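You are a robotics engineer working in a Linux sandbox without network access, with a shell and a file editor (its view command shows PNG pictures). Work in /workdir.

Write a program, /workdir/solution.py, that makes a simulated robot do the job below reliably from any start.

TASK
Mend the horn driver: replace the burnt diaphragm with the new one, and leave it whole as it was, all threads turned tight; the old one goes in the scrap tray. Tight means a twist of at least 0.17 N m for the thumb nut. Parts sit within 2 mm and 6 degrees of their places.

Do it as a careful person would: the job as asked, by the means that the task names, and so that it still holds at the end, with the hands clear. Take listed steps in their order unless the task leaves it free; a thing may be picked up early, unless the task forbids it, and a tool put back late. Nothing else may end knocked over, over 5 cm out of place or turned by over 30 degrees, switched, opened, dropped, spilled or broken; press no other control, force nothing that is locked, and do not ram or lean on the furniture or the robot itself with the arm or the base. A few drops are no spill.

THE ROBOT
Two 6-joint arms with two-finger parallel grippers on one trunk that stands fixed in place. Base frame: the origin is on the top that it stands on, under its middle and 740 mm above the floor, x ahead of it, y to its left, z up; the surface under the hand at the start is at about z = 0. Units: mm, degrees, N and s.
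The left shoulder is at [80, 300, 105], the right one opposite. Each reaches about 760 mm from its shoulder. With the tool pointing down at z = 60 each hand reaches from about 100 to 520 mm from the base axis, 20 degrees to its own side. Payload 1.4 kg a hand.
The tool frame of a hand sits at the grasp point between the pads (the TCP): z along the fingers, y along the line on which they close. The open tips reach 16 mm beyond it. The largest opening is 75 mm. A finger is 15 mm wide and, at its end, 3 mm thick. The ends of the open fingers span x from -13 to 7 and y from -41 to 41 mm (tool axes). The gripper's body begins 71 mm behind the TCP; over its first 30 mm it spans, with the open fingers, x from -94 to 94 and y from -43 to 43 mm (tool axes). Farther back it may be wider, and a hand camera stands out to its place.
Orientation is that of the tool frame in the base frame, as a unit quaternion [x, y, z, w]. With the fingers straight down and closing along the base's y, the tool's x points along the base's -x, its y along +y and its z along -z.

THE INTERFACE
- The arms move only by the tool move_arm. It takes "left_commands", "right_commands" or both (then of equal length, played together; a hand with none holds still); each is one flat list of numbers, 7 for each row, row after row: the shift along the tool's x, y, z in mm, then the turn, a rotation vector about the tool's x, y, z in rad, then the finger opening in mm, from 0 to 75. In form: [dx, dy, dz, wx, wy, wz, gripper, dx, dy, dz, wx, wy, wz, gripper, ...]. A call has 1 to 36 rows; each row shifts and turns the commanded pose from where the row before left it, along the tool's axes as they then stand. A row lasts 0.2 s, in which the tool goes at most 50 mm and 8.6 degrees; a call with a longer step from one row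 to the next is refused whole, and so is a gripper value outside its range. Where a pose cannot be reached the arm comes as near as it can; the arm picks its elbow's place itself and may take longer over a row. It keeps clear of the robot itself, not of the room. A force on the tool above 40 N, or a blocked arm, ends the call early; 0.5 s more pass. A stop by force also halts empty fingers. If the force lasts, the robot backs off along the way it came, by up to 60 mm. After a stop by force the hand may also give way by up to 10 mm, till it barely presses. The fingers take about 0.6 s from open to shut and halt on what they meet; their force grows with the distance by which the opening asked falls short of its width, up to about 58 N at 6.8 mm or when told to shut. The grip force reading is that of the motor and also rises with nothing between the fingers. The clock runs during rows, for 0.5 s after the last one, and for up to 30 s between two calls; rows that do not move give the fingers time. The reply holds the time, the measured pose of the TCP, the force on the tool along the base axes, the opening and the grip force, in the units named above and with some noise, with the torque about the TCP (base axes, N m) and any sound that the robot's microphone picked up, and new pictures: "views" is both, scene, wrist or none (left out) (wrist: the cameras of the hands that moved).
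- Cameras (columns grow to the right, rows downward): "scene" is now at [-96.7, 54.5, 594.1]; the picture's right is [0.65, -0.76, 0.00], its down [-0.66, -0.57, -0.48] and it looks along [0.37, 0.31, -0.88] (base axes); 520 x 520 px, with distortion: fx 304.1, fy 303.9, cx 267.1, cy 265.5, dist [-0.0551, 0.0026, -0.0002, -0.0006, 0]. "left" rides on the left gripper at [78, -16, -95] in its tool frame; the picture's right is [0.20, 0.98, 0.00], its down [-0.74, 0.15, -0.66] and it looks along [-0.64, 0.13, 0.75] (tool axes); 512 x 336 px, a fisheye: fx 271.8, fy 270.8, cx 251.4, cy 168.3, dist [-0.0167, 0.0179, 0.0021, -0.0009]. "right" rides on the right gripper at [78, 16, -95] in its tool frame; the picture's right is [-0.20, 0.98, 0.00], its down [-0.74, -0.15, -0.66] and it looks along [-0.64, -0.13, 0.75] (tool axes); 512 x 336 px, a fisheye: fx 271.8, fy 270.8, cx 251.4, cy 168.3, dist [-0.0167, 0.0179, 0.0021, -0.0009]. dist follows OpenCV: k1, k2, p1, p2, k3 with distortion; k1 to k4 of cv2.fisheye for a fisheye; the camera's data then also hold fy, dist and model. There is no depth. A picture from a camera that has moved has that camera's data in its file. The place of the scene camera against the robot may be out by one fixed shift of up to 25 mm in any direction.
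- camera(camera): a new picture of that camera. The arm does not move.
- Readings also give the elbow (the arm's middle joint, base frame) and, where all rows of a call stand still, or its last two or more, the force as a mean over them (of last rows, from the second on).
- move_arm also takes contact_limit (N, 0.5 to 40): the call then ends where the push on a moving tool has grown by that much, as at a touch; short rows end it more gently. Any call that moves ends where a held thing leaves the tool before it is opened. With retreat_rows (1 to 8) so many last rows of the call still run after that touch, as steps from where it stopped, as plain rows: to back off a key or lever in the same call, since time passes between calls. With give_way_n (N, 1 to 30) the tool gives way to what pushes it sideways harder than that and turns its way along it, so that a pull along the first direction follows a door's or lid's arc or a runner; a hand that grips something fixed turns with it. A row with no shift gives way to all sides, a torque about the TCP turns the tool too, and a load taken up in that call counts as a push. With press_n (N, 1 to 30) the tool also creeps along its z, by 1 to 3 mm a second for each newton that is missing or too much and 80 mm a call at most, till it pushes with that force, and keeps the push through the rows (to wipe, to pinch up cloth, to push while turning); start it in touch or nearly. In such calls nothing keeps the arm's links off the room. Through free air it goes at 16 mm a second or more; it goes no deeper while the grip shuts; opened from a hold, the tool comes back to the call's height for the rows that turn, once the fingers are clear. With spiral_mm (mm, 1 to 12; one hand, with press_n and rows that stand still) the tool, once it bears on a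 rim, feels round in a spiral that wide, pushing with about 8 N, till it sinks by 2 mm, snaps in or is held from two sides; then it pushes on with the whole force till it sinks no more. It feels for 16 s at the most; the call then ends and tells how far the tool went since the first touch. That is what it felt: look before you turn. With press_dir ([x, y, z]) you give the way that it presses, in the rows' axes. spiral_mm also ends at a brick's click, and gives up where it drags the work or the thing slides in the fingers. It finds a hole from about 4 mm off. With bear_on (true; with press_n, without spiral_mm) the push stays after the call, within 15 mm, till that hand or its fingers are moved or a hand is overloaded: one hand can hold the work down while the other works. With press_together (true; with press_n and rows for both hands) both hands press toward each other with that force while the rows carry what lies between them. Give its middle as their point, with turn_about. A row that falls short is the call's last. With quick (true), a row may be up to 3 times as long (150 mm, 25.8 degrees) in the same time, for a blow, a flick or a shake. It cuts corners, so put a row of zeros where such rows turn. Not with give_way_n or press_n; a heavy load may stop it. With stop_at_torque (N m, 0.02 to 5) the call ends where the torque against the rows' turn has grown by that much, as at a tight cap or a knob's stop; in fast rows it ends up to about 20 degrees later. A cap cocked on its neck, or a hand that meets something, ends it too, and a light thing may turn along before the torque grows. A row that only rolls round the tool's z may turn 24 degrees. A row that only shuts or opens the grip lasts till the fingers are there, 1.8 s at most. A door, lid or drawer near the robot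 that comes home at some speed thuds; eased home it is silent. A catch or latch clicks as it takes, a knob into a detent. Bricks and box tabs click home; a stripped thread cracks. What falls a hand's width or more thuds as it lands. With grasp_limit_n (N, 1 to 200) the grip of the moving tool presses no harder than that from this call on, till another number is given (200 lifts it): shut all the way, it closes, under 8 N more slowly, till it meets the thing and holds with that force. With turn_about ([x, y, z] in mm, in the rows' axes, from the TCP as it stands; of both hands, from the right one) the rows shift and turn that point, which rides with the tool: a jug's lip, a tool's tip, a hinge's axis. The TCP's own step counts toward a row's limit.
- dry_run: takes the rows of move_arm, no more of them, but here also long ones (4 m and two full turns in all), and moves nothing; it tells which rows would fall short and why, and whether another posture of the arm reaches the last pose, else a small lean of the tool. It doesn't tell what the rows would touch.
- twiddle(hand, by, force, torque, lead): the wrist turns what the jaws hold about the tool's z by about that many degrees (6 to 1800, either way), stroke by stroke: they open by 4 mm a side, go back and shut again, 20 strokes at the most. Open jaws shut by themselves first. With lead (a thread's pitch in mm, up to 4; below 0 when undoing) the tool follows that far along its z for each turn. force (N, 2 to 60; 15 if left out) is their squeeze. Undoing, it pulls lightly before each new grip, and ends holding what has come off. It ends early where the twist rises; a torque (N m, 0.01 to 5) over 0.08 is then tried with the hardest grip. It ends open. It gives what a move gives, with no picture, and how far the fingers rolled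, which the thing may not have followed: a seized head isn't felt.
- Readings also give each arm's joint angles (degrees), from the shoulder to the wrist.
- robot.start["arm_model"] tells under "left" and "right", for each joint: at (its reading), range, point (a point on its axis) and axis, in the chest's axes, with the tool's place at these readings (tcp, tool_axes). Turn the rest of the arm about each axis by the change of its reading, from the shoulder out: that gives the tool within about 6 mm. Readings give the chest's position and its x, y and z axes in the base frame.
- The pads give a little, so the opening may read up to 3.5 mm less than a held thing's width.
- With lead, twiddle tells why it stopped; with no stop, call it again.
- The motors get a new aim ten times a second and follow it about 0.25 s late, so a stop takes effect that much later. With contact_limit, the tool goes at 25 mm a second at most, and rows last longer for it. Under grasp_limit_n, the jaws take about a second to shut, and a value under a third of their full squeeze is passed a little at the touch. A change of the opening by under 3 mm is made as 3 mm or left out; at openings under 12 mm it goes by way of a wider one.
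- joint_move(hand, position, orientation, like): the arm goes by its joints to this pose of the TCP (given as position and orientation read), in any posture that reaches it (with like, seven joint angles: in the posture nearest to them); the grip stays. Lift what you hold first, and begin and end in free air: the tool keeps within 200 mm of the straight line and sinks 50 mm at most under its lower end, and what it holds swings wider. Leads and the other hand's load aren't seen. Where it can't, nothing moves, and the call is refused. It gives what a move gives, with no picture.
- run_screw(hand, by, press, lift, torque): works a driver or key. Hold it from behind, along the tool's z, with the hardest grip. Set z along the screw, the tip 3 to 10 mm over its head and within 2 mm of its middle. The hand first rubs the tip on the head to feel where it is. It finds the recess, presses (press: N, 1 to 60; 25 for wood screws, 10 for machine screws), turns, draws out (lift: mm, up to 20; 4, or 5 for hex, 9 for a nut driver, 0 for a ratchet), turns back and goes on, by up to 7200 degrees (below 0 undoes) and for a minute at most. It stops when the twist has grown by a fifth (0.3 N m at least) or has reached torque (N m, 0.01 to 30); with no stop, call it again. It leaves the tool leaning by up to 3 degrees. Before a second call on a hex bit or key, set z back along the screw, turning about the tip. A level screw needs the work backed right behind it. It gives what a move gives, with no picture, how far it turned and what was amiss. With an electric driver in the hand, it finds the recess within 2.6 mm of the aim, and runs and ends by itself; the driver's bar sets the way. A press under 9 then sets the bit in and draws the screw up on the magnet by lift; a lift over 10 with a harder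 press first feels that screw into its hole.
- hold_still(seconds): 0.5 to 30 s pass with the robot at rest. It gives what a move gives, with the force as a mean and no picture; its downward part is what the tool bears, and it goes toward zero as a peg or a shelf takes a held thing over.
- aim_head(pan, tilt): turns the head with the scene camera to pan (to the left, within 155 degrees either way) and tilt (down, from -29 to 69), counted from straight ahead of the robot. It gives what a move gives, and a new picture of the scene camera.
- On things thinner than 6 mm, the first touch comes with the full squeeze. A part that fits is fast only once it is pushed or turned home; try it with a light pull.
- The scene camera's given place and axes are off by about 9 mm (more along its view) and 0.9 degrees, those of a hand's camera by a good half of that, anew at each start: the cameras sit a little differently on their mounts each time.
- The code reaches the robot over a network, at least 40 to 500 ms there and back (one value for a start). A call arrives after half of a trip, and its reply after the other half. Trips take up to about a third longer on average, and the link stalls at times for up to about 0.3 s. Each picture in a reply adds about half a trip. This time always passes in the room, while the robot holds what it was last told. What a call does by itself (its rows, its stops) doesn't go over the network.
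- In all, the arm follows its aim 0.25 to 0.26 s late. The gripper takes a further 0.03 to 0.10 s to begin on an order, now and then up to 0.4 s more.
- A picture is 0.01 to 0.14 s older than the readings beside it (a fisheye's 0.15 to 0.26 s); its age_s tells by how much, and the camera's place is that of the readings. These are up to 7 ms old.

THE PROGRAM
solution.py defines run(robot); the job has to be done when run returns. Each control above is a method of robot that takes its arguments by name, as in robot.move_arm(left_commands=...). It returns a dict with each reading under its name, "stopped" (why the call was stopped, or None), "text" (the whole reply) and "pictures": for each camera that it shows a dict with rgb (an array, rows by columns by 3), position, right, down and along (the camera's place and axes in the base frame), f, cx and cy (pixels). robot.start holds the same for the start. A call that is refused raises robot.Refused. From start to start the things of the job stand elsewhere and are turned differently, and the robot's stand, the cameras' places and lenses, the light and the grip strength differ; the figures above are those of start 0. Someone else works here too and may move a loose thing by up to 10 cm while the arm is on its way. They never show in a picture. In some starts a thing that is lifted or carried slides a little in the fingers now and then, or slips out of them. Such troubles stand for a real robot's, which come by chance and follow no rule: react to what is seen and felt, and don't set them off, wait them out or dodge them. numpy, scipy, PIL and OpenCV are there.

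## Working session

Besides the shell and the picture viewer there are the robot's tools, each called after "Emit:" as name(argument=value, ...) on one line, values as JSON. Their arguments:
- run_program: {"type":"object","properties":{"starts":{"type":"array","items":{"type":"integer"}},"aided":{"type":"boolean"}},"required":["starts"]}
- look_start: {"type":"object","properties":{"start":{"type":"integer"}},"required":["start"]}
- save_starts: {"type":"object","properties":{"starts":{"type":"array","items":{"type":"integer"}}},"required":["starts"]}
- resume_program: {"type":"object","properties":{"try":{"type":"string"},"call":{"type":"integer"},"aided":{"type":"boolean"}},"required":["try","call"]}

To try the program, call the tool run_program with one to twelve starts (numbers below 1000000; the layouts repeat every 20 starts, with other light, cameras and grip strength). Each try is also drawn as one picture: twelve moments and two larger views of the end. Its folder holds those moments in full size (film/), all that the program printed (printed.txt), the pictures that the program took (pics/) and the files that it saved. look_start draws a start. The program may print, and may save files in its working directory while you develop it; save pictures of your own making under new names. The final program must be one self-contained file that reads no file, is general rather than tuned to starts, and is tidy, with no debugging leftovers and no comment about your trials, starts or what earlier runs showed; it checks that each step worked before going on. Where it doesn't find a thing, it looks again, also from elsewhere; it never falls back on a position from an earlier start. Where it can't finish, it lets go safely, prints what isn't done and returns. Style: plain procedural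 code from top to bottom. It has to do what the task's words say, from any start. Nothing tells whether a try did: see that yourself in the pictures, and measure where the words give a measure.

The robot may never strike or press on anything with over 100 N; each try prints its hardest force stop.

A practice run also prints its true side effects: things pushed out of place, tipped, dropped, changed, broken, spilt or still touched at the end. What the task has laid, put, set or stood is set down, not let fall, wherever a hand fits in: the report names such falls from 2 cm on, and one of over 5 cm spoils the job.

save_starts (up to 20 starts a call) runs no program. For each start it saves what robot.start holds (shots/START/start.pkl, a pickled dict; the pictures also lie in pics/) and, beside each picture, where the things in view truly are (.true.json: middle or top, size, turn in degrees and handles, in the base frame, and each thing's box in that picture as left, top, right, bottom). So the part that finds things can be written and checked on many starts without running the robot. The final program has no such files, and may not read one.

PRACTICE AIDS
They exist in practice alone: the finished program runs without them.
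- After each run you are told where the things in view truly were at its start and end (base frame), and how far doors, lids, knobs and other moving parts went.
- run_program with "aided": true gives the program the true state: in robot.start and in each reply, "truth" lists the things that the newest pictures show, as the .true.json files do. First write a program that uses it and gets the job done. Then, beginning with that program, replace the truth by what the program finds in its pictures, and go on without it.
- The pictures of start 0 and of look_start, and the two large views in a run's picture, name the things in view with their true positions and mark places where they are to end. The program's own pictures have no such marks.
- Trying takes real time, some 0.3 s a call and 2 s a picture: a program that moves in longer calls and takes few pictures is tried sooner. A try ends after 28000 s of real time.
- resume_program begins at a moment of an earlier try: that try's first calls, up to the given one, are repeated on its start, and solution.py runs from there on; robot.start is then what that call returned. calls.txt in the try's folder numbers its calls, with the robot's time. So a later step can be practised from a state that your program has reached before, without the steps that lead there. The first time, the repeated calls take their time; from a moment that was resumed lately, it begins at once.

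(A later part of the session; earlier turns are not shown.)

```bash
cd /workdir && cat src/a_geom.py src/b_fit.py
```

```text
import itertools
import math

import cv2
import numpy as np
from scipy.spatial.transform import Rotation

# Sizes in mm. A shape is a list of upright drums (x, y, radius, bottom, top, edges), where
# edges names the outlines to look for: t = top rim, b = bottom rim, s = sides.
BOARD_Z = 16.0
PLATE_Z = 68.0
TRAVEL_Z = 135.0
WORK_AREA = np.array([300.0, 0, 0])
STUDS = [(56 * math.cos(a), 56 * math.sin(a)) for a in np.radians([180, 60, -60])]
MAGNET = ([(0, 0, 70, BOARD_Z, 56, ''), (0, 0, 67.4, 56, PLATE_Z, 't')]
          + [(x, y, 2.4, PLATE_Z, 81.1, 'bts') for x, y in STUDS])
DOME = (0, 0, 4, 16.6, 22, '')
# The parts. Each shows a circle of this radius and colour at the height top. It is gripped at the
# height middle, with the TCP at the height hold, and meets its seat when it is still lead above it.
# It can lie with its axis at the angles rests from the vertical.
NUT = {'name': 'thumb nut', 'top': 24.5, 'radius': 11.7, 'colour': 'brass', 'span': 12, 'symmetry': 0,
       'middle': 18.5, 'hold': 26, 'opening': 40, 'force': 50, 'lead': 2.2, 'rests': (0, 90, 180),
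       'shape': [(0, 0, 2.6, 0, 1, 'b'), (0, 0, 7.1, 0, 12.6, 'bs'), (0, 0, 12, 12.6, 24.4, 'bts'),
                 (0, 0, 10.4, 24.4, 26.2, 't')]}
CAP = {'name': 'back cap', 'top': 22, 'radius': 27.15, 'colour': 'blue', 'span': 67, 'symmetry': 120,
       'middle': 14, 'hold': 24, 'opening': 72, 'force': 35, 'lead': 13, 'rests': (0,),
       'shape': ([(0, 0, 27.15, 0, 21, 'bts'), (0, 0, 25, 21, 23.2, 't')]
                 + [(x, y, 10.6, 0, 5, 'bt') for x, y in STUDS] + [(x, y, 3.4, 4.9, 5, 't') for x, y in STUDS])}
NEW = {'name': 'new diaphragm', 'top': 16, 'radius': 22.6, 'colour': 'bright', 'span': 23, 'symmetry': 0,
       'middle': 11, 'hold': 24, 'opening': 60, 'force': 8, 'lead': 6, 'rests': (0, 90, 180),
       'shape': [(0, 0, 17.5, 0, 6, ''), (0, 0, 22.6, 6.6, 15.5, 'bts'), (0, 0, 17.2, 15.5, 16.6, 't'), DOME]}
BURNT = dict(NEW, name='burnt diaphragm', colour='dark', force=12,
             shape=[(0, 0, 17.5, 0, 7, ''), (0, 0, 22.35, 7.5, 15.5, 'bts'), (0, 0, 17.55, 15.5, 16.6, 't'), DOME])
TRAY = {'side': 94, 'floor': 20, 'rim': 42,
        'shape': [(0, 0, 50, 0, 20, '')] + [(x, y, 5, 0, 42, '') for x in range(-44, 45, 11) for y in range(-44, 45, 11)
                                            if 44 in (abs(x), abs(y))]}
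# The nuts: height of the foot when home and when off the thread, and the turn between, in degrees.
HOME_Z, FREE_Z, THREAD = 73.0, 79.0, 2160
TIGHT = 0.17
TOUCH = 9.0
# How far the hand can lean at the board before its body touches.
TILT = 42.0
# Where to slide a part to, in turn, until it sinks into its seat.
SHIFTS = [(0, 0), (0, 0), (1.3, 0), (-1.3, 0), (0, 1.3), (0, -1.3)]
# A finger's outline as its camera sees it: (x, distance from the gripping face, z).
FINGER = np.array([[7.8, 20.2, -45], [7.9, 7.4, -14.5], [7.7, 2.6, 12.2], [7.7, 0, 12.7],
                   [-5.1, -0.4, 10.5], [-55.3, 2.7, -45]])
DOWN = np.diag([-1.0, 1.0, -1.0])


class Mishap(Exception):
    """A step did not work out."""


# ---------------------------------------------------------------- poses and cameras

def frame(place=(0, 0, 0), axes=np.eye(3)):
    pose = np.eye(4)
    pose[:3, :3], pose[:3, 3] = axes, place
    return pose


def turn(degrees):
    return Rotation.from_rotvec(degrees, degrees=True).as_matrix()


def turn_of(axes):
    return Rotation.from_matrix(axes).as_rotvec(degrees=True)


def inv(pose):
    return frame(-pose[:3, :3].T @ pose[:3, 3], pose[:3, :3].T)


def apply(pose, points):
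    return np.asarray(points, float) @ pose[:3, :3].T + pose[:3, 3]


def norm(vector):
    return float(np.linalg.norm(vector))


def wrap(angle, period=360):
    return (angle + period / 2) % period - period / 2


def about_z(angle):
    return frame(axes=turn([0, 0, angle]))


def raised(pose, height):
    return frame([0, 0, height]) @ pose


def lean(pose):
    """Angle between a part's axis and the vertical."""
    return math.degrees(math.acos(np.clip(pose[2, 2], -1, 1)))


def levelled(pose):
    return frame(pose[:3, 3], turn([0, 0, math.degrees(math.atan2(pose[1, 0] - pose[0, 1], pose[0, 0] + pose[1, 1]))]))


def bearing(direction):
    return math.degrees(math.atan2(direction[1], direction[0]))


def middle_of(part, pose):
    return apply(pose, [0, 0, part['middle']])


def lowest(part, pose):
    """The height of a part's lowest point."""
    slope = math.sin(math.radians(lean(pose)))
    return min(apply(pose, [x, y, z])[2] - r * slope for x, y, r, low, high, _ in part['shape'] for z in (low, high))


def resting(part, place, axes):
    """The pose of a part with these axes that rests on place."""
    pose = frame(place - axes[:, 2] * part['middle'], axes)
    return raised(pose, place[2] - lowest(part, pose))


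def righted(part, pose, angle):
    """A part's pose, turned about its middle by this angle towards the upright."""
    axis = np.cross(pose[:3, 2], [0, 0, 1])
    axes = turn(axis * angle / max(norm(axis), 1e-9)) @ pose[:3, :3]
    return frame(middle_of(part, pose) - axes[:, 2] * part['middle'], axes)


def camera_pose(pic):
    axes = np.array([pic['right'], pic['down'], pic['along']], float).T
    return frame(pic['position'], Rotation.from_matrix(axes).as_matrix())


def project(pic, points):
    """Pixels of points given in the camera's frame."""
    k = pic['dist']
    r = np.maximum(np.hypot(points[..., 0], points[..., 1]), 1e-9)
    if pic['model'] == 'fisheye':
        t = np.arctan2(r, points[..., 2])
        scale = t * np.polyval([k[3], k[2], k[1], k[0], 1], t * t) / r
    else:
        t = np.minimum(r / np.maximum(points[..., 2], 1e-6), 2.0)
        scale = t * np.polyval([k[4], k[1], k[0], 1], t * t) / r
    return points[..., :2] * scale[..., None] * [pic['f'], pic['fy']] + [pic['cx'], pic['cy']]


def rays(pic, pixels):
    """Unit directions of pixels in the camera's frame."""
    k = pic['dist']
    xy = (np.asarray(pixels, float) - [pic['cx'], pic['cy']]) / [pic['f'], pic['fy']]
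    t = d = np.maximum(np.linalg.norm(xy, axis=-1, keepdims=True), 1e-9)
    fisheye = pic['model'] == 'fisheye'
    for _ in range(8):
        t = d / np.polyval([k[3], k[2], k[1], k[0], 1] if fisheye else [k[4], k[1], k[0], 1], t * t)
    t = t if fisheye else np.arctan(t)
    return np.concatenate([np.sin(t) * xy / d, np.cos(t)], -1)


def sample(image, pixels):
    flat = pixels.reshape(-1, pixels.shape[-2], 2).astype(np.float32)
    values = cv2.remap(image, flat, None, cv2.INTER_LINEAR, borderMode=cv2.BORDER_REPLICATE)
    return values.reshape(pixels.shape[:-1] + image.shape[2:])


def tone(pic):
    if 'tone' not in pic:
        lifted = 16 * np.sqrt(np.asarray(pic['rgb'], np.float32) + 6)
        pic['tone'] = cv2.GaussianBlur(lifted, (0, 0), 0.7)
    return pic['tone']


# ---------------------------------------------------------------- fitting outlines to pictures

RIM = 32


def moved(shape, x, y, z):
    return [(a + x, b + y, r, low + z, high + z, edges) for a, b, r, low, high, edges in shape]


def outline(shape, eye, gap=1.5):
    """Points and tangents of a shape's rims and sides, seen from eye."""
    points, tangents = [], []
    for x, y, r, low, high, edges in shape:
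        a = np.linspace(0, 2 * np.pi, int(2 * np.pi * r / min(gap, r / 8)), endpoint=False)
        for z in [low] * ('b' in edges) + [high] * ('t' in edges):
            points.append(np.stack([x + r * np.cos(a), y + r * np.sin(a), z + 0 * a], 1))
            tangents.append(np.stack([-np.sin(a), np.cos(a), 0 * a], 1))
        away = math.hypot(eye[0] - x, eye[1] - y)
        if 's' in edges and away > 1.5 * r:
            z = np.arange(low + 1, high - 0.5, gap)
            for side in (1, -1):
                b = math.atan2(eye[1] - y, eye[0] - x) + side * math.acos(r / away)
                points.append(np.stack([x + r * math.cos(b) + 0 * z, y + r * math.sin(b) + 0 * z, z], 1))
                tangents.append(np.tile([0.0, 0.0, 1.0], (len(z), 1)))
    return np.vstack(points), np.vstack(tangents)


def behind_drums(points, eye, shape, grow):
    way = eye - points
    a = np.maximum(way[:, 0] ** 2 + way[:, 1] ** 2, 1e-9)
    rise = np.where(np.abs(way[:, 2]) < 1e-6, 1e-6, way[:, 2])
    hidden = np.zeros(len(points), bool)
    for x, y, r, low, high, _ in shape:
        u, v = points[:, 0] - x, points[:, 1] - y
        b = u * way[:, 0] + v * way[:, 1]
        root = np.sqrt(np.maximum(b * b - a * (u * u + v * v - (r + grow) ** 2), 0))
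        t0, t1 = (low - points[:, 2]) / rise, (high + grow - points[:, 2]) / rise
        enter = np.maximum(np.maximum((-b - root) / a, np.minimum(t0, t1)), 0)
        hidden |= np.minimum(np.minimum((root - b) / a, np.maximum(t0, t1)), 1) > enter
    return hidden


def behind_fingers(points, eye, width):
    """Which points (tool frame) the fingers or the gripper's body hide from the hand's camera."""
    sides = [(1, 0, 0, 9.5), (0, -1, 0, 1.0), (-1, 0, 0.73, 15.5)]
    pieces = (sides + [(0, 0, 1, 15), (0, 1, 0.18, 6.3)], sides + [(0, 0, 1, -12), (0, 1, 0.43, 3.5)])
    hidden = (eye[0] - points[:, 0]) > 2.6 * (points[:, 2] - eye[2])
    for side in (1, -1):
        start, end = (p * [1, side, 1] - [0, width / 2, 0] for p in (points, eye))
        for piece in np.array(pieces):
            room = piece[:, 3] - start @ piece[:, :3].T
            speed = (end - start) @ piece[:, :3].T
            t = room / np.where(np.abs(speed) < 1e-9, 1e-9, speed)
            enter = np.where(speed < 0, t, 0).max(1)
            hidden |= np.where(speed >= 0, t, 1).min(1) > np.maximum(enter, 0)
    return hidden


def in_sight(pic, points):
    """Which points (camera frame) lie in the picture and are not hidden by the hand."""
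    pixels = project(pic, points)
    rows, columns = pic['rgb'].shape[:2]
    seen = (pixels > 3).all(-1) & (pixels < [columns - 4, rows - 4]).all(-1)
    if 'mount' in pic:
        seen &= ~behind_fingers(apply(pic['mount'], points), pic['mount'][:3, 3], pic['width'])
    return seen


def visible_outline(pic, shape, pose, covers=()):
    """The visible part of the outline of a shape at pose (camera frame); covers stand before it."""
    eye = inv(pose)[:3, 3]
    points, tangents = outline(shape, eye)
    seen = in_sight(pic, apply(pose, points)) & ~behind_drums(points, eye, shape, -0.3)
    for cover, where in covers:
        seen &= ~behind_drums(apply(inv(where) @ pose, points), inv(where)[:3, 3], cover, 1.5)
    return points[seen], tangents[seen]


def pixels_and_normals(pic, pose, points, tangents):
    pixels = project(pic, apply(pose, points))
    along = project(pic, apply(pose, points + 0.1 * tangents)) - pixels
    along /= np.maximum(np.linalg.norm(along, axis=1, keepdims=True), 1e-9)
    return pixels, along[:, ::-1] * [1, -1]


def nearest_edges(pic, pixels, normals, reach, brighter=False):
    """Offset along each normal to the best edge within reach, and that edge's strength."""
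    steps = np.arange(-reach - 1, reach + 1.01, 0.5)
    line = pixels[:, None] + steps[:, None] * normals[:, None]
    along = normals[:, None, ::-1] * [1, -1]
    profile = sum(sample(tone(pic), line + k * along) for k in (-1, 0, 1)) / 3
    change = profile[:, 2:] - profile[:, :-2]
    slope = np.maximum(change.mean(2), 0) if brighter else np.linalg.norm(change, axis=2)
    steps, middle = steps[2:-2], slope[:, 1:-1]
    peak = (middle >= slope[:, 2:]) & (middle > slope[:, :-2])
    merit = peak * (middle if brighter else np.sqrt(middle)) * np.exp(-0.5 * (steps / (0.8 * reach)) ** 2)
    best, each = merit.argmax(1), np.arange(len(pixels))
    a, b, c = (slope[each, best + k] for k in range(3))
    offset = steps[best] + 0.25 * np.clip((a - c) / np.minimum(a - 2 * b + c, -1e-6), -2, 2)
    return offset, np.where(merit.max(1) > 0, b, 0)


def nudged(pose, step, pivot):
    """Pose shifted by step[:3] and turned by step[3:] about pivot, in its own axes."""
    axes = turn(step[3:])
    return pose @ frame(pivot + step[:3] - axes @ pivot, axes)


def align(sights, guess, slack, pivot, reaches, start=None, brighter=False):
    """Fit a pose to edges. sights(pose) lists (picture, points, tangents); slack is how far, in mm
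    and degrees, the pose is expected to be from guess. Gives the pose and the share of points on edges."""
    pose, pivot, share = guess if start is None else start, np.asarray(pivot, float), 0.0
    stiffness = 1 / np.asarray(slack, float) ** 2
    for reach in reaches:
        found = []
        for pic, points, tangents in sights(pose):
            if len(points) >= 8:
                pixels, normals = pixels_and_normals(pic, pose, points, tangents)
                offset, strength = nearest_edges(pic, pixels, normals, reach, brighter)
                found.append((pic, points, pixels + offset[:, None] * normals, normals, strength))
        if not found:
            return pose, 0.0
        strength = np.concatenate([item[4] for item in found])

        def misses(trial):
            return np.concatenate([((project(pic, apply(trial, points)) - goal) * normals).sum(1)
                                   for pic, points, goal, normals, _ in found])

        slopes = np.stack([(misses(nudged(pose, 0.01 * e, pivot)) - misses(pose)) / 0.01 for e in np.eye(6)], 1)
        relative = inv(guess) @ pose
        drift = np.r_[apply(relative, pivot) - pivot, turn_of(relative[:3, :3])]
        miss, step = misses(pose), np.zeros(6)
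        for scale in reach * np.array([1, 0.5, 0.3, 0.25, 0.25]):
            weight = 0.3 * np.clip(strength / 12, 0, 1) ** 2 / (1 + ((miss + slopes @ step) / scale) ** 2)
            step = -np.linalg.solve(slopes.T @ (weight[:, None] * slopes) + np.diag(stiffness),
                                    slopes.T @ (weight * miss) + stiffness * drift)
        pose = nudged(pose, step, pivot)
        share = float(np.mean((np.abs(miss + slopes @ step) < 0.9) & (strength > 5)))
    return pose, share


def edge_maps(pic):
    """How clear an edge is at each pixel, for twelve directions, with a blank rim all round."""
    if 'edges' not in pic:
        gx, gy = cv2.Sobel(tone(pic), -1, 1, 0) / 8, cv2.Sobel(tone(pic), -1, 0, 1) / 8
        slopes = [np.linalg.norm(gx * math.cos(a) + gy * math.sin(a), axis=2) for a in np.arange(12) * np.pi / 12]
        pic['edges'] = np.array([np.pad(cv2.GaussianBlur(np.clip(slopes[k] - slopes[k - 6], 0, 8), (0, 0), 1.3), RIM)
                                 for k in range(12)])
    return pic['edges']


def on_edges(pic, shape, pose, covers, reach=0):
    """How well a shape's outline lies on the picture's edges, for each shift within reach pixels."""
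    pixels, normals = pixels_and_normals(pic, pose, *visible_outline(pic, shape, pose, covers))
    kinds = np.round(np.arctan2(normals[:, 1], normals[:, 0]) * 12 / np.pi).astype(int) % 12
    corners, size = np.round(pixels).astype(int) + RIM - reach, 2 * reach + 1
    windows = (edge_maps(pic)[k, v:v + size, u:u + size] for (u, v), k in zip(corners, kinds))
    return sum(windows, np.zeros((size, size))) / (len(kinds) + 20)


def peaks(merit, apart, count):
    merit, found = merit.copy(), []
    for _ in range(count):
        v, u = np.unravel_index(merit.argmax(), merit.shape)
        found.append(((v, u), float(merit[v, u])))
        cv2.circle(merit, (int(u), int(v)), int(apart), -1e9, -1)
    return found


def fit(pic, shape, guess, slack, search=0, covers=(), pivot=(0, 0, 0), spin=0):
    """Pose (camera frame) of a shape near guess and how well it fits, 0 to 1. It is sought within
    search pixels, and within spin degrees about its own axis."""
    def sights(pose):
        return [(pic, *visible_outline(pic, shape, pose, covers))]

    _, points, _ = sights(guess)[0]
    if len(points) < 20:
        return guess, 0.0
    starts, reaches = [guess], (7, 5, 4, 3, 3, 2, 2, 2)
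    if search:
        middle = apply(guess, points).mean(0)
        for (v, u), _ in peaks(on_edges(pic, shape, guess, covers, search), 6, 3):
            way = rays(pic, project(pic, middle) + [u - search, v - search])
            starts.append(frame(way * norm(middle) - middle) @ guess)
    fits = [align(sights, guess, slack, pivot, reaches, start) for start in starts]
    pose, share = max(fits, key=lambda result: result[1])
    if spin:
        turns = [about_z(angle) for angle in np.arange(-spin, spin + 1, 2.0)]
        best = max(turns, key=lambda by: on_edges(pic, shape, pose @ by, covers).max())
        turned = align(sights, guess @ best, slack, pivot, reaches, pose @ best)
        if turned[1] > share + 0.04:
            return turned
    return pose, share


def finger_outline(width):
    points, tangents = [], []
    for side in (1, -1):
        corners = FINGER * [1, side, 1] + [0, side * width / 2, 0]
        for a, b, count in zip(corners, corners[1:], (14, 14, 2, 6, 24)):
            points.append(a + (np.arange(count)[:, None] + 0.5) / count * (b - a))
            tangents.append(np.tile(side * (a - b) / norm(b - a), (count, 1)))
    return np.vstack(points), np.vstack(tangents)


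def fit_mount(pics, nominal):
    """The camera's true pose on its hand, from the dark fingers in its pictures."""
    def sights(_):
        return [(pic, *finger_outline(pic['width'])) for pic in pics]

    fits = [align(sights, inv(nominal), [4, 4, 4, 0.3, 0.3, 0.3], nominal[:3, 3], (16, 12, 8, 5, 3, 2, 2),
                  inv(nominal) @ frame(shift), True) for shift in ([0, 0, 0], [5, 0, 4], [-5, 0, -4])]
    pose, share = max(fits, key=lambda result: result[1])
    return inv(pose), share
```

```bash
cd /workdir && cat src/c_find.py src/d_arm.py
```

```text
# ---------------------------------------------------------------- finding things in a picture

def plan_view(pic, camera, middle, span, z, step):
    """The picture laid flat on the level z: its grid of places, their tones and which are in sight."""
    ticks = np.arange(-span, span + 0.1, step)
    grid = np.stack(np.broadcast_arrays(middle[0] + ticks, middle[1] + ticks[:, None], z), -1)
    points = apply(inv(camera), grid)
    seen = in_sight(pic, points.reshape(-1, 3)).reshape(grid.shape[:2])
    return grid, sample(tone(pic), project(pic, points)), seen


def tint(pic, tones, colour):
    """How much these tones of the picture have the named colour, 0 to 1."""
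    red, green, blue = np.moveaxis(np.log(tones), -1, 0)
    usual = math.log(np.median(tone(pic)[::4, ::4, 1]))
    amount = {'blue': np.minimum(blue - red - 0.3, 3 * (green - red)),
              'red': np.minimum(red - green - 0.25, red - blue - 0.02),
              'brass': np.minimum(red - blue - 0.03, 0.65 - red + green),
              'bright': red - usual - 0.05,
              'dark': np.minimum(usual - green - 0.1, 0.65 - red + green)}[colour]
    return np.clip(amount / 0.2, 0, 1)


def cell_offsets(reach):
    ticks = np.arange(-math.ceil(reach), math.ceil(reach) + 1)
    return ticks + 1j * ticks[:, None]


def blend(values, weights):
    return cv2.filter2D(values.astype(float), -1, weights.astype(float), borderType=cv2.BORDER_CONSTANT)


def likely_places(pic, camera, part, foot, middle, span):
    """Where a part may be on the level foot, within span of middle: circles, then patches of its colour."""
    step = min(part['radius'] / 10, 3.0)
    grid, tones, seen = plan_view(pic, camera, middle, span + part['radius'], foot + part['top'], step)
    offsets = cell_offsets(15 * max(part['radius'] / step / 10, 1))
    away = np.abs(offsets) * step / part['radius']
    slope = cv2.Sobel(tones, -1, 1, 0) / 8 + 1j * cv2.Sobel(tones, -1, 0, 1) / 8
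    field = (slope ** 2).sum(2) / ((np.abs(slope) ** 2).sum(2) + 25) * seen
    ring = np.exp(-0.5 * ((away - 1) * part['radius'] / (0.6 * step + 0.02 * part['radius'])) ** 2)
    ring = ring / ring.sum() * np.exp(2j * np.angle(offsets))
    inside, outside = away < 0.95, (away > 1.2) & (away < 1.5)
    roundness = np.maximum(blend(field.real, ring.real) + blend(field.imag, ring.imag), 0)
    contrast = blend(tint(pic, tones, part['colour']) * seen, inside / inside.sum() - outside / outside.sum())
    return [[np.r_[grid[cell][:2], foot] for cell, value in peaks(merit, part['radius'] / step, count) if value > 0.08]
            for merit, count in ((roundness ** 2 * (0.3 + contrast), 3), (0.3 * contrast, 5))]


def coloured(pic, part, pose, covers):
    """How much of a part at pose (camera frame) is in sight and has that part's colour."""
    spots = cell_offsets(6).ravel() * part['radius'] / 6
    spots = spots[np.abs(spots) < 0.92 * part['radius']]
    points = apply(pose, np.c_[spots.real, spots.imag, np.full(len(spots), (part['top'] + part['middle']) / 2)])
    seen = in_sight(pic, points)
    for cover, where in covers:
        seen &= ~behind_drums(apply(inv(where), points), inv(where)[:3, 3], cover, 1.5)
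    return float((tint(pic, sample(tone(pic), project(pic, points)), part['colour']) * seen).mean())


def in_view(pic, part, pose, covers):
    """The share of a part's outline that nothing hides."""
    eye = inv(pose)[:3, 3]
    facing = ~behind_drums(outline(part['shape'], eye)[0], eye, part['shape'], -0.3)
    return len(visible_outline(pic, part['shape'], pose, covers)[0]) / facing.sum()


def tray_in(pic, camera, middle, span):
    """The pose of the red scrap tray, or None."""
    grid, tones, seen = plan_view(pic, camera, middle, span, TRAY['rim'] - 6, 3.0)
    red = tint(pic, tones, 'red')
    offsets, best = cell_offsets(TRAY['side'] / 3) * 3, (0.25, None)
    for angle in np.radians(np.arange(0, 90, 7.5)):
        turned = offsets * np.exp(1j * angle)
        square = np.maximum(np.abs(turned.real), np.abs(turned.imag)) < TRAY['side'] / 2 + 2
        (cell, value), = peaks(blend((1.5 * red - 0.5) * seen, square / square.sum()), 1, 1)
        if value > best[0]:
            best = value, frame([*grid[cell][:2], 0]) @ about_z(-math.degrees(angle))
    return best[1]


def bare_board(pic, camera, driver, shape):
    """A grid of places round the driver, and which of them are bare board."""
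    grid, tones, seen = plan_view(pic, camera, driver[:3, 3], 300, BOARD_Z, 3.0)
    logs = np.log(tones)
    edges = np.sqrt((cv2.Sobel(logs, -1, 1, 0) ** 2 + cv2.Sobel(logs, -1, 0, 1) ** 2).sum(2)) / 8
    hues = cv2.blur(logs - logs.mean(2, keepdims=True), (3, 3))
    places = apply(inv(driver), grid)
    hidden = behind_drums(places.reshape(-1, 3), (inv(driver) @ camera)[:3, 3], shape, 10).reshape(seen.shape)
    smooth = seen & (edges < 0.05) & ~hidden
    usual = np.median(hues[smooth & (np.linalg.norm(places[..., :2], axis=2) < 150)], 0)
    bare = (hidden | smooth & (np.linalg.norm(hues - usual, axis=2) < 0.045)).astype(np.uint8)
    reached = hidden.astype(np.uint8)
    for _ in range(70):
        reached = cv2.dilate(reached, cv2.getStructuringElement(cv2.MORPH_CROSS, (3, 3))) * bare
    return grid[..., :2], cv2.morphologyEx(reached, cv2.MORPH_CLOSE, np.ones((3, 3)))
# ---------------------------------------------------------------- one arm
# An arm is a dict. Its true pose is the read one plus an error that is learnt from its camera:
# steady offsets of the joints and of the room, and a rest that holds until the next picture.

RADII = np.arange(100, 521, 15)


def new_arm(robot, name):
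    side = 1 if name == 'left' else -1
    axes = np.array([[0.2031 * side, 0.9791, 0], [-0.7383, 0.1532 * side, -0.6569], [-0.6432, 0.1334 * side, 0.754]])
    mount = frame([78, -16 * side, -95.5], Rotation.from_matrix(axes.T).as_matrix())
    spread = np.array([1.5, 1, 1, 1, 2, 2, 4, 15, 15, 3, 4.0])
    arm = {'robot': robot, 'name': name, 'reply': robot.start, 'grip': 75.0, 'mount': mount, 'calibrated': False,
           'model': {key: np.array(value, float) for key, value in robot.start['arm_model'][name].items()},
           'chest': frame(robot.start['chest position'], np.array(robot.start['chest axes'], float).T),
           'offsets': np.zeros(11), 'doubt': np.diag(spread ** 2), 'rest': np.zeros(6),
           'held': None, 'hold': None, 'meant': None}
    arm['base'] = apply(arm['chest'], arm['model']['point'][0])[:2]
    arm['home'] = read_pose(arm)[:3, 3]
    arm['ceilings'] = [next((z for z in np.arange(TRAVEL_Z, 20, -10)
                             if reaches(arm, upright([*arm['base'] + [r, 0], z + 5], 0))), 0.0) for r in RADII]
    return arm


def reading(arm, what):
    return np.array(arm['reply'][arm['name'] + '_' + what], float)


def read_pose(arm):
    return frame(reading(arm, 'position'), Rotation.from_quat(reading(arm, 'orientation')).as_matrix())


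def chain(arm, angles):
    """The tool's pose at these joint angles, and how a degree of each joint shifts and turns it."""
    model, link, joints = arm['model'], arm['chest'], []
    for point, axis, change in zip(model['point'], model['axis'], angles - model['at']):
        joints.append((apply(link, point), link[:3, :3] @ axis))
        axes = turn(axis * change)
        link = link @ frame(point - axes @ point, axes)
    pose = link @ frame(model['tcp'], model['tool_axes'].T)
    points, axes = np.array(joints).transpose(1, 0, 2)
    return pose, np.c_[np.radians(np.cross(axes, pose[:3, 3] - points)), axes].T


def difference(pose, goal):
    return np.r_[goal[:3, 3] - pose[:3, 3], turn_of(goal[:3, :3] @ pose[:3, :3].T)]


def displaced(pose, by):
    return frame(pose[:3, 3] + by[:3], turn(by[3:]) @ pose[:3, :3])


def joints_for(arm, goal, angles):
    for _ in range(12):
        pose, slopes = chain(arm, angles)
        step = np.linalg.solve(slopes.T @ slopes + 1e-3 * np.eye(7), slopes.T @ difference(pose, goal))
        angles = angles + step / max(1.0, np.abs(step).max() / 25)
        if np.abs(step).max() < 0.3:
            break
    return angles


def error_slopes(arm, angles):
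    pose, slopes = chain(arm, angles)
    return np.c_[slopes, np.eye(6)[:, :3], np.r_[np.radians(np.cross([0, 0, 1], pose[:3, 3])), 0, 0, 1]]


def error_at(arm, angles):
    return error_slopes(arm, angles) @ arm['offsets'] + arm['rest']


def tool(arm):
    return displaced(read_pose(arm), error_at(arm, reading(arm, 'joint angles')))


def camera(arm):
    return tool(arm) @ arm['mount']


def learn(arm, true):
    """Take in a measured true pose of the tool."""
    slopes, doubt = error_slopes(arm, reading(arm, 'joint angles')), arm['doubt']
    error = difference(read_pose(arm), true)
    gain = doubt @ slopes.T @ np.linalg.inv(slopes @ doubt @ slopes.T + np.diag([4, 4, 4, 0.5, 0.5, 0.8]))
    arm['offsets'] = arm['offsets'] + gain @ (error - slopes @ arm['offsets'])
    arm['doubt'] = doubt - gain @ slopes @ doubt
    arm['rest'] = error - slopes @ arm['offsets']


def upright(place, yaw):
    return frame(place, turn([0, 0, yaw]) @ DOWN)


def yaw_of(pose):
    return math.degrees(math.atan2(-pose[0, 1], pose[1, 1]))


def heading(arm, place):
    """The yaw at which the wrist is in the middle of its range over this place."""
    return math.degrees(math.atan2(place[1] - arm['base'][1], place[0] - arm['base'][0]))


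def twist(arm, pose):
    return wrap(yaw_of(pose) - heading(arm, pose[:3, 3]))


def reaches(arm, pose):
    angles = joints_for(arm, pose, arm['model']['at'])
    low, high = arm['model']['range'].T
    margin = np.minimum((high - low) / 2 - 0.5, 1.0)
    return gap(chain(arm, angles)[0], pose)[0] < 1 and bool(np.all((angles > low + margin) & (angles < high - margin)))


def ceiling(arm, place):
    """How high the hand can travel over this place, pointing down."""
    return float(np.interp(norm(place[:2] - arm['base']), RADII, arm['ceilings'], 0, 0))


def gap(pose, goal):
    by = difference(pose, goal)
    return norm(by[:3]), norm(by[3:])


def rows_along(arm, poses, step=25.0, angle=7.0, start=None):
    """Rows that take the tool from where it is, or from start, through these true poses."""
    here, angles, rows = tool(arm) if start is None else start, reading(arm, 'joint angles'), []
    last = displaced(here, -error_at(arm, angles))
    for goal in poses:
        by = difference(here, goal)
        count = max(1, math.ceil(max(norm(by[:3]) / step, norm(by[3:]) / angle)))
        for k in range(1, count + 1):
            pose = displaced(here, by * k / count)
            angles = joints_for(arm, displaced(pose, -error_at(arm, angles)), angles)
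            aim = displaced(pose, -error_at(arm, angles))
            change, last = inv(last) @ aim, aim
            rows.append([*change[:3, 3], *np.radians(turn_of(change[:3, :3]))])
        here = goal
    return rows


def still(count):
    return [[0.0] * 6] * count


def commands(arm, rows):
    return {arm['name'] + '_commands': [float(value) for row in rows for value in [*row, arm['grip']]]}


def clear_of_body(arm, pose):
    """Whether the arm gets down to this pose, with some room, without meeting the robot itself."""
    inward = arm['base'] - pose[:2, 3]
    if norm(inward) > 220:
        return True
    pose = frame([*6 * inward / norm(inward), -4]) @ pose
    rows = rows_along(arm, [upright([*pose[:2, 3], TRAVEL_Z - 20], yaw_of(pose)), pose], 500, 120)
    return 'fall short' not in arm['robot'].dry_run(**commands(arm, rows))['text']


def play(arm, rows, **options):
    """Run rows. Tells whether a torque limit ended them; any other stop, or a lost part, is a mishap."""
    options = {name: value for name, value in options.items() if value is not None}
    for first in range(0, len(rows), 36):
        arm['reply'] = arm['robot'].move_arm(**commands(arm, rows[first:first + 36]), **options)
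        stopped, arm['meant'] = arm['reply']['stopped'] or '', None
        if arm['held'] and ('left the tool' in stopped or reading(arm, 'width') < arm['held']['radius']):
            part, arm['held'] = arm['held'], None
            last = levelled(tool(arm) @ arm['hold'])
            part.update(pose=raised(last, BOARD_Z - last[2, 3]), fitted=False)
            raise Mishap('the %s slipped out of the fingers' % part['name'])
        if stopped and 'torque' not in stopped:
            raise Mishap(stopped)
        if stopped:
            return True
    return False


def move(arm, goal, within=3.0, tries=5, **options):
    """Go to goal, and make up for the soft joints until the readings are within so many mm of it."""
    for _ in range(tries):
        distance, angle = gap(tool(arm), goal)
        if distance <= within and angle <= max(within, 1.5):
            break
        play(arm, rows_along(arm, [goal]), **options)


def rise(arm):
    here = tool(arm)
    if here[2, 3] < ceiling(arm, here[:3, 3]) - 8:
        out = here @ frame([0, 0, -25])
        top = upright([*out[:2, 3], ceiling(arm, out[:3, 3])], yaw_of(here))
        play(arm, rows_along(arm, [out, top] if top[2, 3] > out[2, 3] else [top]))
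        move(arm, top, 8, 2)


def travel(arm, place, yaw):
    """Rise, and go over place at the travelling height."""
    rise(arm)
    here = tool(arm)
    ends = np.array([[*here[:2, 3], twist(arm, here)], [*place[:2], wrap(yaw - heading(arm, place))]])
    count = math.ceil(max(norm(ends[1, :2] - ends[0, :2]) / 24, abs(ends[1, 2] - ends[0, 2]) / 6.5, 1))
    poses = [upright([*p[:2], ceiling(arm, p)], heading(arm, p) + p[2]) for p in np.linspace(*ends, count + 1)[1:]]
    play(arm, rows_along(arm, poses, 35, 8))
    move(arm, poses[-1], 8, 2)


def lower(arm, goal, lead, depth):
    """Feel the way down to goal until the tool bears on something, or is depth below goal. The tool
    is kept on goal's vertical until it is lead above it. Gives the height over goal at the end."""
    heights = [tool(arm)[2, 3] - goal[2, 3]]
    for _ in range(40):
        free = heights[-1] > lead + 0.5 and reading(arm, 'wrist_force')[2] < 3
        play(arm, rows_along(arm, [raised(goal, heights[-1] - 2) if free else raised(tool(arm), -2)]))
        heights.append(tool(arm)[2, 3] - goal[2, 3])
        stalled = len(heights) > 2 and heights[-3] - heights[-1] < 1 and reading(arm, 'wrist_force')[2] > 4
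        if stalled or heights[-1] < -depth:
            break
    return heights[-1]


def set_grip(arm, opening, force=200):
    arm['grip'] = float(opening)
    play(arm, still(2), grasp_limit_n=force)


def picture(arm, rows=()):
    play(arm, [*rows, *still(1)], views='wrist')
    return dict(arm['reply']['pictures'][arm['name']], mount=arm['mount'], width=float(reading(arm, 'width')))


def calibrate(arm):
    """Find where the camera sits against the fingers."""
    pics = []
    for opening in (45, 75):
        set_grip(arm, opening)
        pics.append(picture(arm))
    mount, share = fit_mount(pics, arm['mount'])
    if share > 0.6:
        arm.update(mount=mount, calibrated=True)
```

```bash
cd /workdir && cat src/e_see.py
```

```text
# ---------------------------------------------------------------- knowing where things are
# A part is either fitted, and then sits at its seat in the driver's frame, or held, or lies at its pose.

def new_job(robot):
    nuts = [dict(NUT, fitted=True, pose=None, seat=frame([x, y, HOME_Z])) for x, y in STUDS]
    cap = dict(CAP, fitted=True, pose=None, seat=frame([0, 0, PLATE_Z]))
    burnt = dict(BURNT, fitted=True, pose=None, seat=frame([0, 0, PLATE_Z - 6]))
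    new = dict(NEW, fitted=False, pose=None, seat=burnt['seat'])
    return {'robot': robot, 'arms': [new_arm(robot, 'left'), new_arm(robot, 'right')], 'arm': None,
            'nuts': nuts, 'cap': cap, 'burnt': burnt, 'new': new, 'parts': nuts + [cap, burnt, new],
            'driver': None, 'driver seen': False, 'tray': None, 'scene shift': np.zeros(3), 'board': None}


def pose_of(job, part):
    return job['driver'] @ part['seat'] if part['fitted'] else part['pose']


def driver_shape(job, without=None):
    fitted = [part for part in job['parts'] if part['fitted'] and part is not without]
    return MAGNET + [drum for part in fitted for drum in moved(part['shape'], *part['seat'][:3, 3])]


def standing(job, without=None):
    """Shapes and poses of the driver and the parts that lie about."""
    held = [arm['held'] for arm in job['arms']] + [without]
    things = [(part['shape'], part['pose']) for part in job['parts']
              if not part['fitted'] and part['pose'] is not None and not any(part is other for other in held)]
    return things + [(driver_shape(job, without), job['driver'])]


def obstacles(job, without):
    return standing(job, without) + ([] if job['tray'] is None else [(TRAY['shape'], job['tray'])])


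def covers_of(job, part, view):
    """What may hide a loose part from a camera."""
    return [(shape, inv(view) @ pose) for shape, pose in standing(job, part)]


def scene_views(job):
    """Pictures of the scene camera and its poses: as the head stands, then turned to either side."""
    robot = job['robot']
    for pan in (None, 30, -10, 65, -50):
        reply = robot.camera(camera='scene') if pan is None else robot.aim_head(pan=pan, tilt=58)
        pic = dict(reply['pictures']['scene'])
        yield pic, frame(job['scene shift']) @ camera_pose(pic)


def go_home(arm):
    if norm(tool(arm)[:2, 3] - arm['home'][:2]) > 30:
        travel(arm, arm['home'], heading(arm, arm['home']))


def go_over(job, arm, place, yaw=None):
    """Send the other hand out of the way and this one over place."""
    for other in job['arms']:
        if other is not arm:
            go_home(other)
    travel(arm, place, heading(arm, place) if yaw is None else yaw)
    if not arm['calibrated'] and not arm['held']:
        calibrate(arm)


def see_held(arm, pic):
    """Measure whether the held part has slid in the fingers; gives what it covers in the picture."""
    part = arm['held']
    if not part:
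        return []
    guess, pivot = inv(arm['mount']) @ arm['hold'], (0, 0, part['top'])
    pose, share = fit(pic, part['shape'], guess, [0.8, 0.8, 1.5, 2, 2, 2], 8, pivot=pivot)
    if share < 0.6:
        wide = fit(pic, part['shape'], guess, [4, 4, 6, 10, 10, 10], 30, pivot=pivot)
        pose, share = wide if wide[1] > share + 0.1 else (pose, share)
    was, now = apply(guess, pivot), apply(pose, pivot)
    if share > 0.45:
        slid = part['symmetry'] or norm(now - was) > 0.8 or gap(pose, guess)[1] > 2
        arm['hold'] = arm['mount'] @ (pose if slid else frame(now * norm(was) / norm(now) - was) @ guess)
    return [(part['shape'], pose)]


def see_driver(job, without=None, rows=()):
    """Take a picture, after these rows, and learn from it where the hand is against the driver."""
    arm = job['arm']
    pic = picture(arm, rows)
    covers = see_held(arm, pic)
    if without:
        covers.append((without['shape'], inv(camera(arm)) @ pose_of(job, without)))
    guess, shape = inv(camera(arm)) @ job['driver'], driver_shape(job, without)
    pose, share = fit(pic, shape, guess, [4, 4, 3, 0.7, 0.7, 0.25 if arm['held'] else 0.7], 14, covers, (0, 0, 80))
    if share < 0.6:
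        pose, share = fit(pic, shape, guess, [4, 4, 3, 1.5, 1.5, 2], 14, covers, (0, 0, 80), 8)
    distance, angle = gap(pose @ frame([0, 0, 80]), guess @ frame([0, 0, 80]))
    if share < 0.55 or distance > 12 or angle > 8:
        job['driver seen'] = False
        raise Mishap('the driver is not where it was')
    learn(arm, job['driver'] @ inv(pose) @ inv(arm['mount']))
    return pic


def driver_in(job, pic, view, middle, span, near):
    """The driver's pose in a picture, or None."""
    mark, foot = (CAP, PLATE_Z) if job['cap']['fitted'] else ({'top': PLATE_Z, 'radius': 67.4, 'colour': 'bright'}, 0)
    axes = np.eye(3) if job['driver'] is None else job['driver'][:3, :3]
    slack = [8, 8, 8, 3, 3, 3] if near else [4, 4, 15, 1, 1, 3]
    for place in likely_places(pic, view, mark, foot, middle, span)[0]:
        guess = inv(view) @ frame([*place[:2], 0], axes)
        pose, share = fit(pic, driver_shape(job), guess, slack, 10 * near, see_held(job['arm'], pic) if near else [],
                          (0, 0, 80), 60)
        if share > 0.6:
            return view @ pose
    return None


def grounded(pose):
    return frame([*apply(pose, [0, 0, 80])[:2], 0], levelled(pose)[:3, :3])


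def find_driver(job):
    """Find the driver from the head, then closely with the hand that is nearer to it."""
    first = job['board'] is None
    for pic, view in scene_views(job):
        rough = driver_in(job, pic, view, WORK_AREA, 450, False)
        if rough is None:
            for arm in job['arms']:
                go_home(arm)
            continue
        rough = job['driver'] = grounded(rough)
        arm = job['arm'] = job['arm'] or min(job['arms'], key=lambda arm: norm(rough[:2, 3] - arm['base']))
        go_over(job, arm, rough[:3, 3])
        near = picture(arm)
        close = driver_in(job, near, camera(arm), rough[:3, 3], 100, True)
        if close is None:
            continue
        job['driver'] = frame(grounded(close)[:3, 3], (rough if first else grounded(close))[:3, :3])
        learn(arm, job['driver'] @ inv(close) @ tool(arm))
        if first:
            job['scene shift'] = job['driver'][:3, 3] - rough[:3, 3]
            view = frame(job['scene shift']) @ view
            job['board'] = bare_board(pic, view, job['driver'], driver_shape(job))
            trays = [tray_in(*sight, job['driver'][:3, 3], 300) for sight in ((pic, view), (near, camera(arm)))]
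            job['tray'] = next((pose for pose in trays if pose is not None), None)
        job['driver seen'] = True
        return
    raise Mishap('the driver was not found')


def postures(part, place):
    """The ways in which a part that has fallen may lie at place."""
    for angle in range(0, max(part['rests'][-1], 60) + 1, 30):
        for way in range(0, 360, 30 if angle % 180 else 360):
            yield resting(part, place, turn([0, 0, way]) @ turn([0, angle, 0]))


def can_rest(job, place):
    """Whether there is something to rest on at place: the driver's plate, the board or the table."""
    grid, bare = job['board']
    away = norm(place[:2] - job['driver'][:2, 3])
    if place[2] > BOARD_Z:
        return away < 75
    return away > 65 and (place[2] > 0 or not bare[np.linalg.norm(grid - place[:2], axis=2) < 12].all())


def part_in(job, arm, part, middle, span):
    """The pose of a loose part within span of middle, from a new picture of this hand, or None."""
    pic = picture(arm)
    view = camera(arm)
    covers = covers_of(job, part, view)
    others = [middle_of(other, pose_of(job, other)) for other in job['nuts'] if other is not part]

    def judged(guess, slack):
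        pose, share = fit(pic, part['shape'], guess, slack, 12, covers, (0, 0, part['top']), part['symmetry'] / 2)
        taken = any(norm(middle_of(part, view @ pose) - other) < 18 for other in others)
        if taken or coloured(pic, part, pose, covers) < 0.2:
            return 0.0, None
        steady = min(abs(lean(view @ pose) - angle) for angle in part['rests']) < 8
        return share * min(1.0, 0.4 + in_view(pic, part, pose, covers)) + 0.05 * steady, view @ pose

    levels = [likely_places(pic, view, part, foot, middle, span) for foot in (BOARD_Z, 0.0, PLATE_Z)]
    circles, patches = ([place for level in levels for place in level[k] if can_rest(job, place)] for k in (0, 1))
    found = [(0.65, None)]
    for place in circles:
        found.append(judged(inv(view) @ frame(place), [5, 5, 4, 3, 3, 3]))
        if found[-1][0] > 0.85:
            return found[-1][1]
    guesses = [inv(view) @ pose for place in circles + patches for pose in postures(part, place)]
    guesses = [guess for guess in guesses if coloured(pic, part, guess, covers) > 0.12]
    guesses.sort(key=lambda guess: -on_edges(pic, part['shape'], guess, covers, 12).max())
    found += [judged(guess, [8, 8, 8, 12, 12, 3]) for guess in guesses[:12]]
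    return max(found, key=lambda result: result[0])[1]


def places_to_look(job, part):
    last = None if part['pose'] is None else part['pose'][:3, 3]
    if last is not None:
        yield last
    middle = job['driver'][:3, 3] if last is None else last
    for pic, view in scene_views(job):
        circles, patches = likely_places(pic, view, part, BOARD_Z, *((WORK_AREA, 400) if last is None else (last, 200)))
        yield from circles[:2] + patches[:2]
    for radius, count in ((100, 6), (220, 10)):
        for way in np.linspace(0, 2 * np.pi, count, endpoint=False):
            yield middle + [radius * math.cos(way), radius * math.sin(way), 0]


def arm_for(job, place, spare=0):
    """The working arm if it reaches place, else the other, else None."""
    arms = sorted(job['arms'], key=lambda arm: arm is not job['arm'])
    return next((arm for arm in arms if ceiling(arm, place) >= 75 + spare), None)


def locate(job, part):
    """Find a loose part; gives the arm whose hand is then over it."""
    tried = []
    for place in places_to_look(job, part):
        for _ in range(3):
            arm = arm_for(job, place)
            if not arm or any(arm is other and norm(place[:2] - there[:2]) < 25 for other, there in tried):
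                break
            tried.append((arm, place))
            go_over(job, arm, place)
            pose = part_in(job, arm, part, place, 120)
            if pose is None:
                break
            if part['symmetry']:
                turned = turn_of((inv(pose) @ part['pose'])[:3, :3])[2]
                pose = pose @ about_z(turned - wrap(turned, part['symmetry']))
            part['pose'] = pose
            if norm(pose[:2, 3] - place[:2]) < 40 and arm_for(job, pose[:3, 3], -25):
                return arm
            place = pose[:3, 3]
    raise Mishap('the %s was not found' % part['name'])


def see_part(job, arm, part):
    """Take a picture and correct the pose of a loose part under the hand."""
    pic = picture(arm)
    view = camera(arm)
    guess, covers = inv(view) @ part['pose'], covers_of(job, part, view)
    if in_view(pic, part, guess, covers) < 0.3:
        return
    slack = [5, 5, 2, 3, 3, 2] if lean(part['pose']) < 45 else [5, 5, 4, 5, 5, 2]
    pose, share = fit(pic, part['shape'], guess, slack, 16, covers, (0, 0, part['top']), 4 * bool(part['symmetry']))
    if share < 0.5:
        raise Mishap('the %s is not where it was' % part['name'])
    part['pose'] = view @ pose


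def see_seated(job, part, slack):
    """How a fitted part sits against its seat."""
    arm, nut = job['arm'], part['name'] == NUT['name']
    for again in (False, True):
        if again:
            rise(arm)
        pic = see_driver(job, part if again or not nut else None)
        view = inv(camera(arm))
        guess = view @ pose_of(job, part)
        covers = [(driver_shape(job, part)[len(MAGNET):], view @ job['driver'])] if nut else []
        pose, share = fit(pic, part['shape'], guess, np.add(slack, 3 * again), 8 + 12 * again, covers, (0, 0, part['top']))
        if share > 0.45 and again and nut:
            raise Mishap('the hand was not over the thumb nut')
        if share > 0.45:
            return inv(guess) @ pose
    part.update(pose=pose_of(job, part), fitted=False)
    raise Mishap('the %s is not on its seat' % part['name'])


def find_tray(job):
    for pic, view in scene_views(job):
        job['tray'] = tray_in(pic, view, WORK_AREA, 550)
        if job['tray'] is not None:
            return
        place = job['driver'][:3, 3] + [0, -math.copysign(130, job['arm']['base'][1]), 0]
        if ceiling(job['arm'], place) > 100:
            go_over(job, job['arm'], place)
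    raise Mishap('the scrap tray was not found')
```

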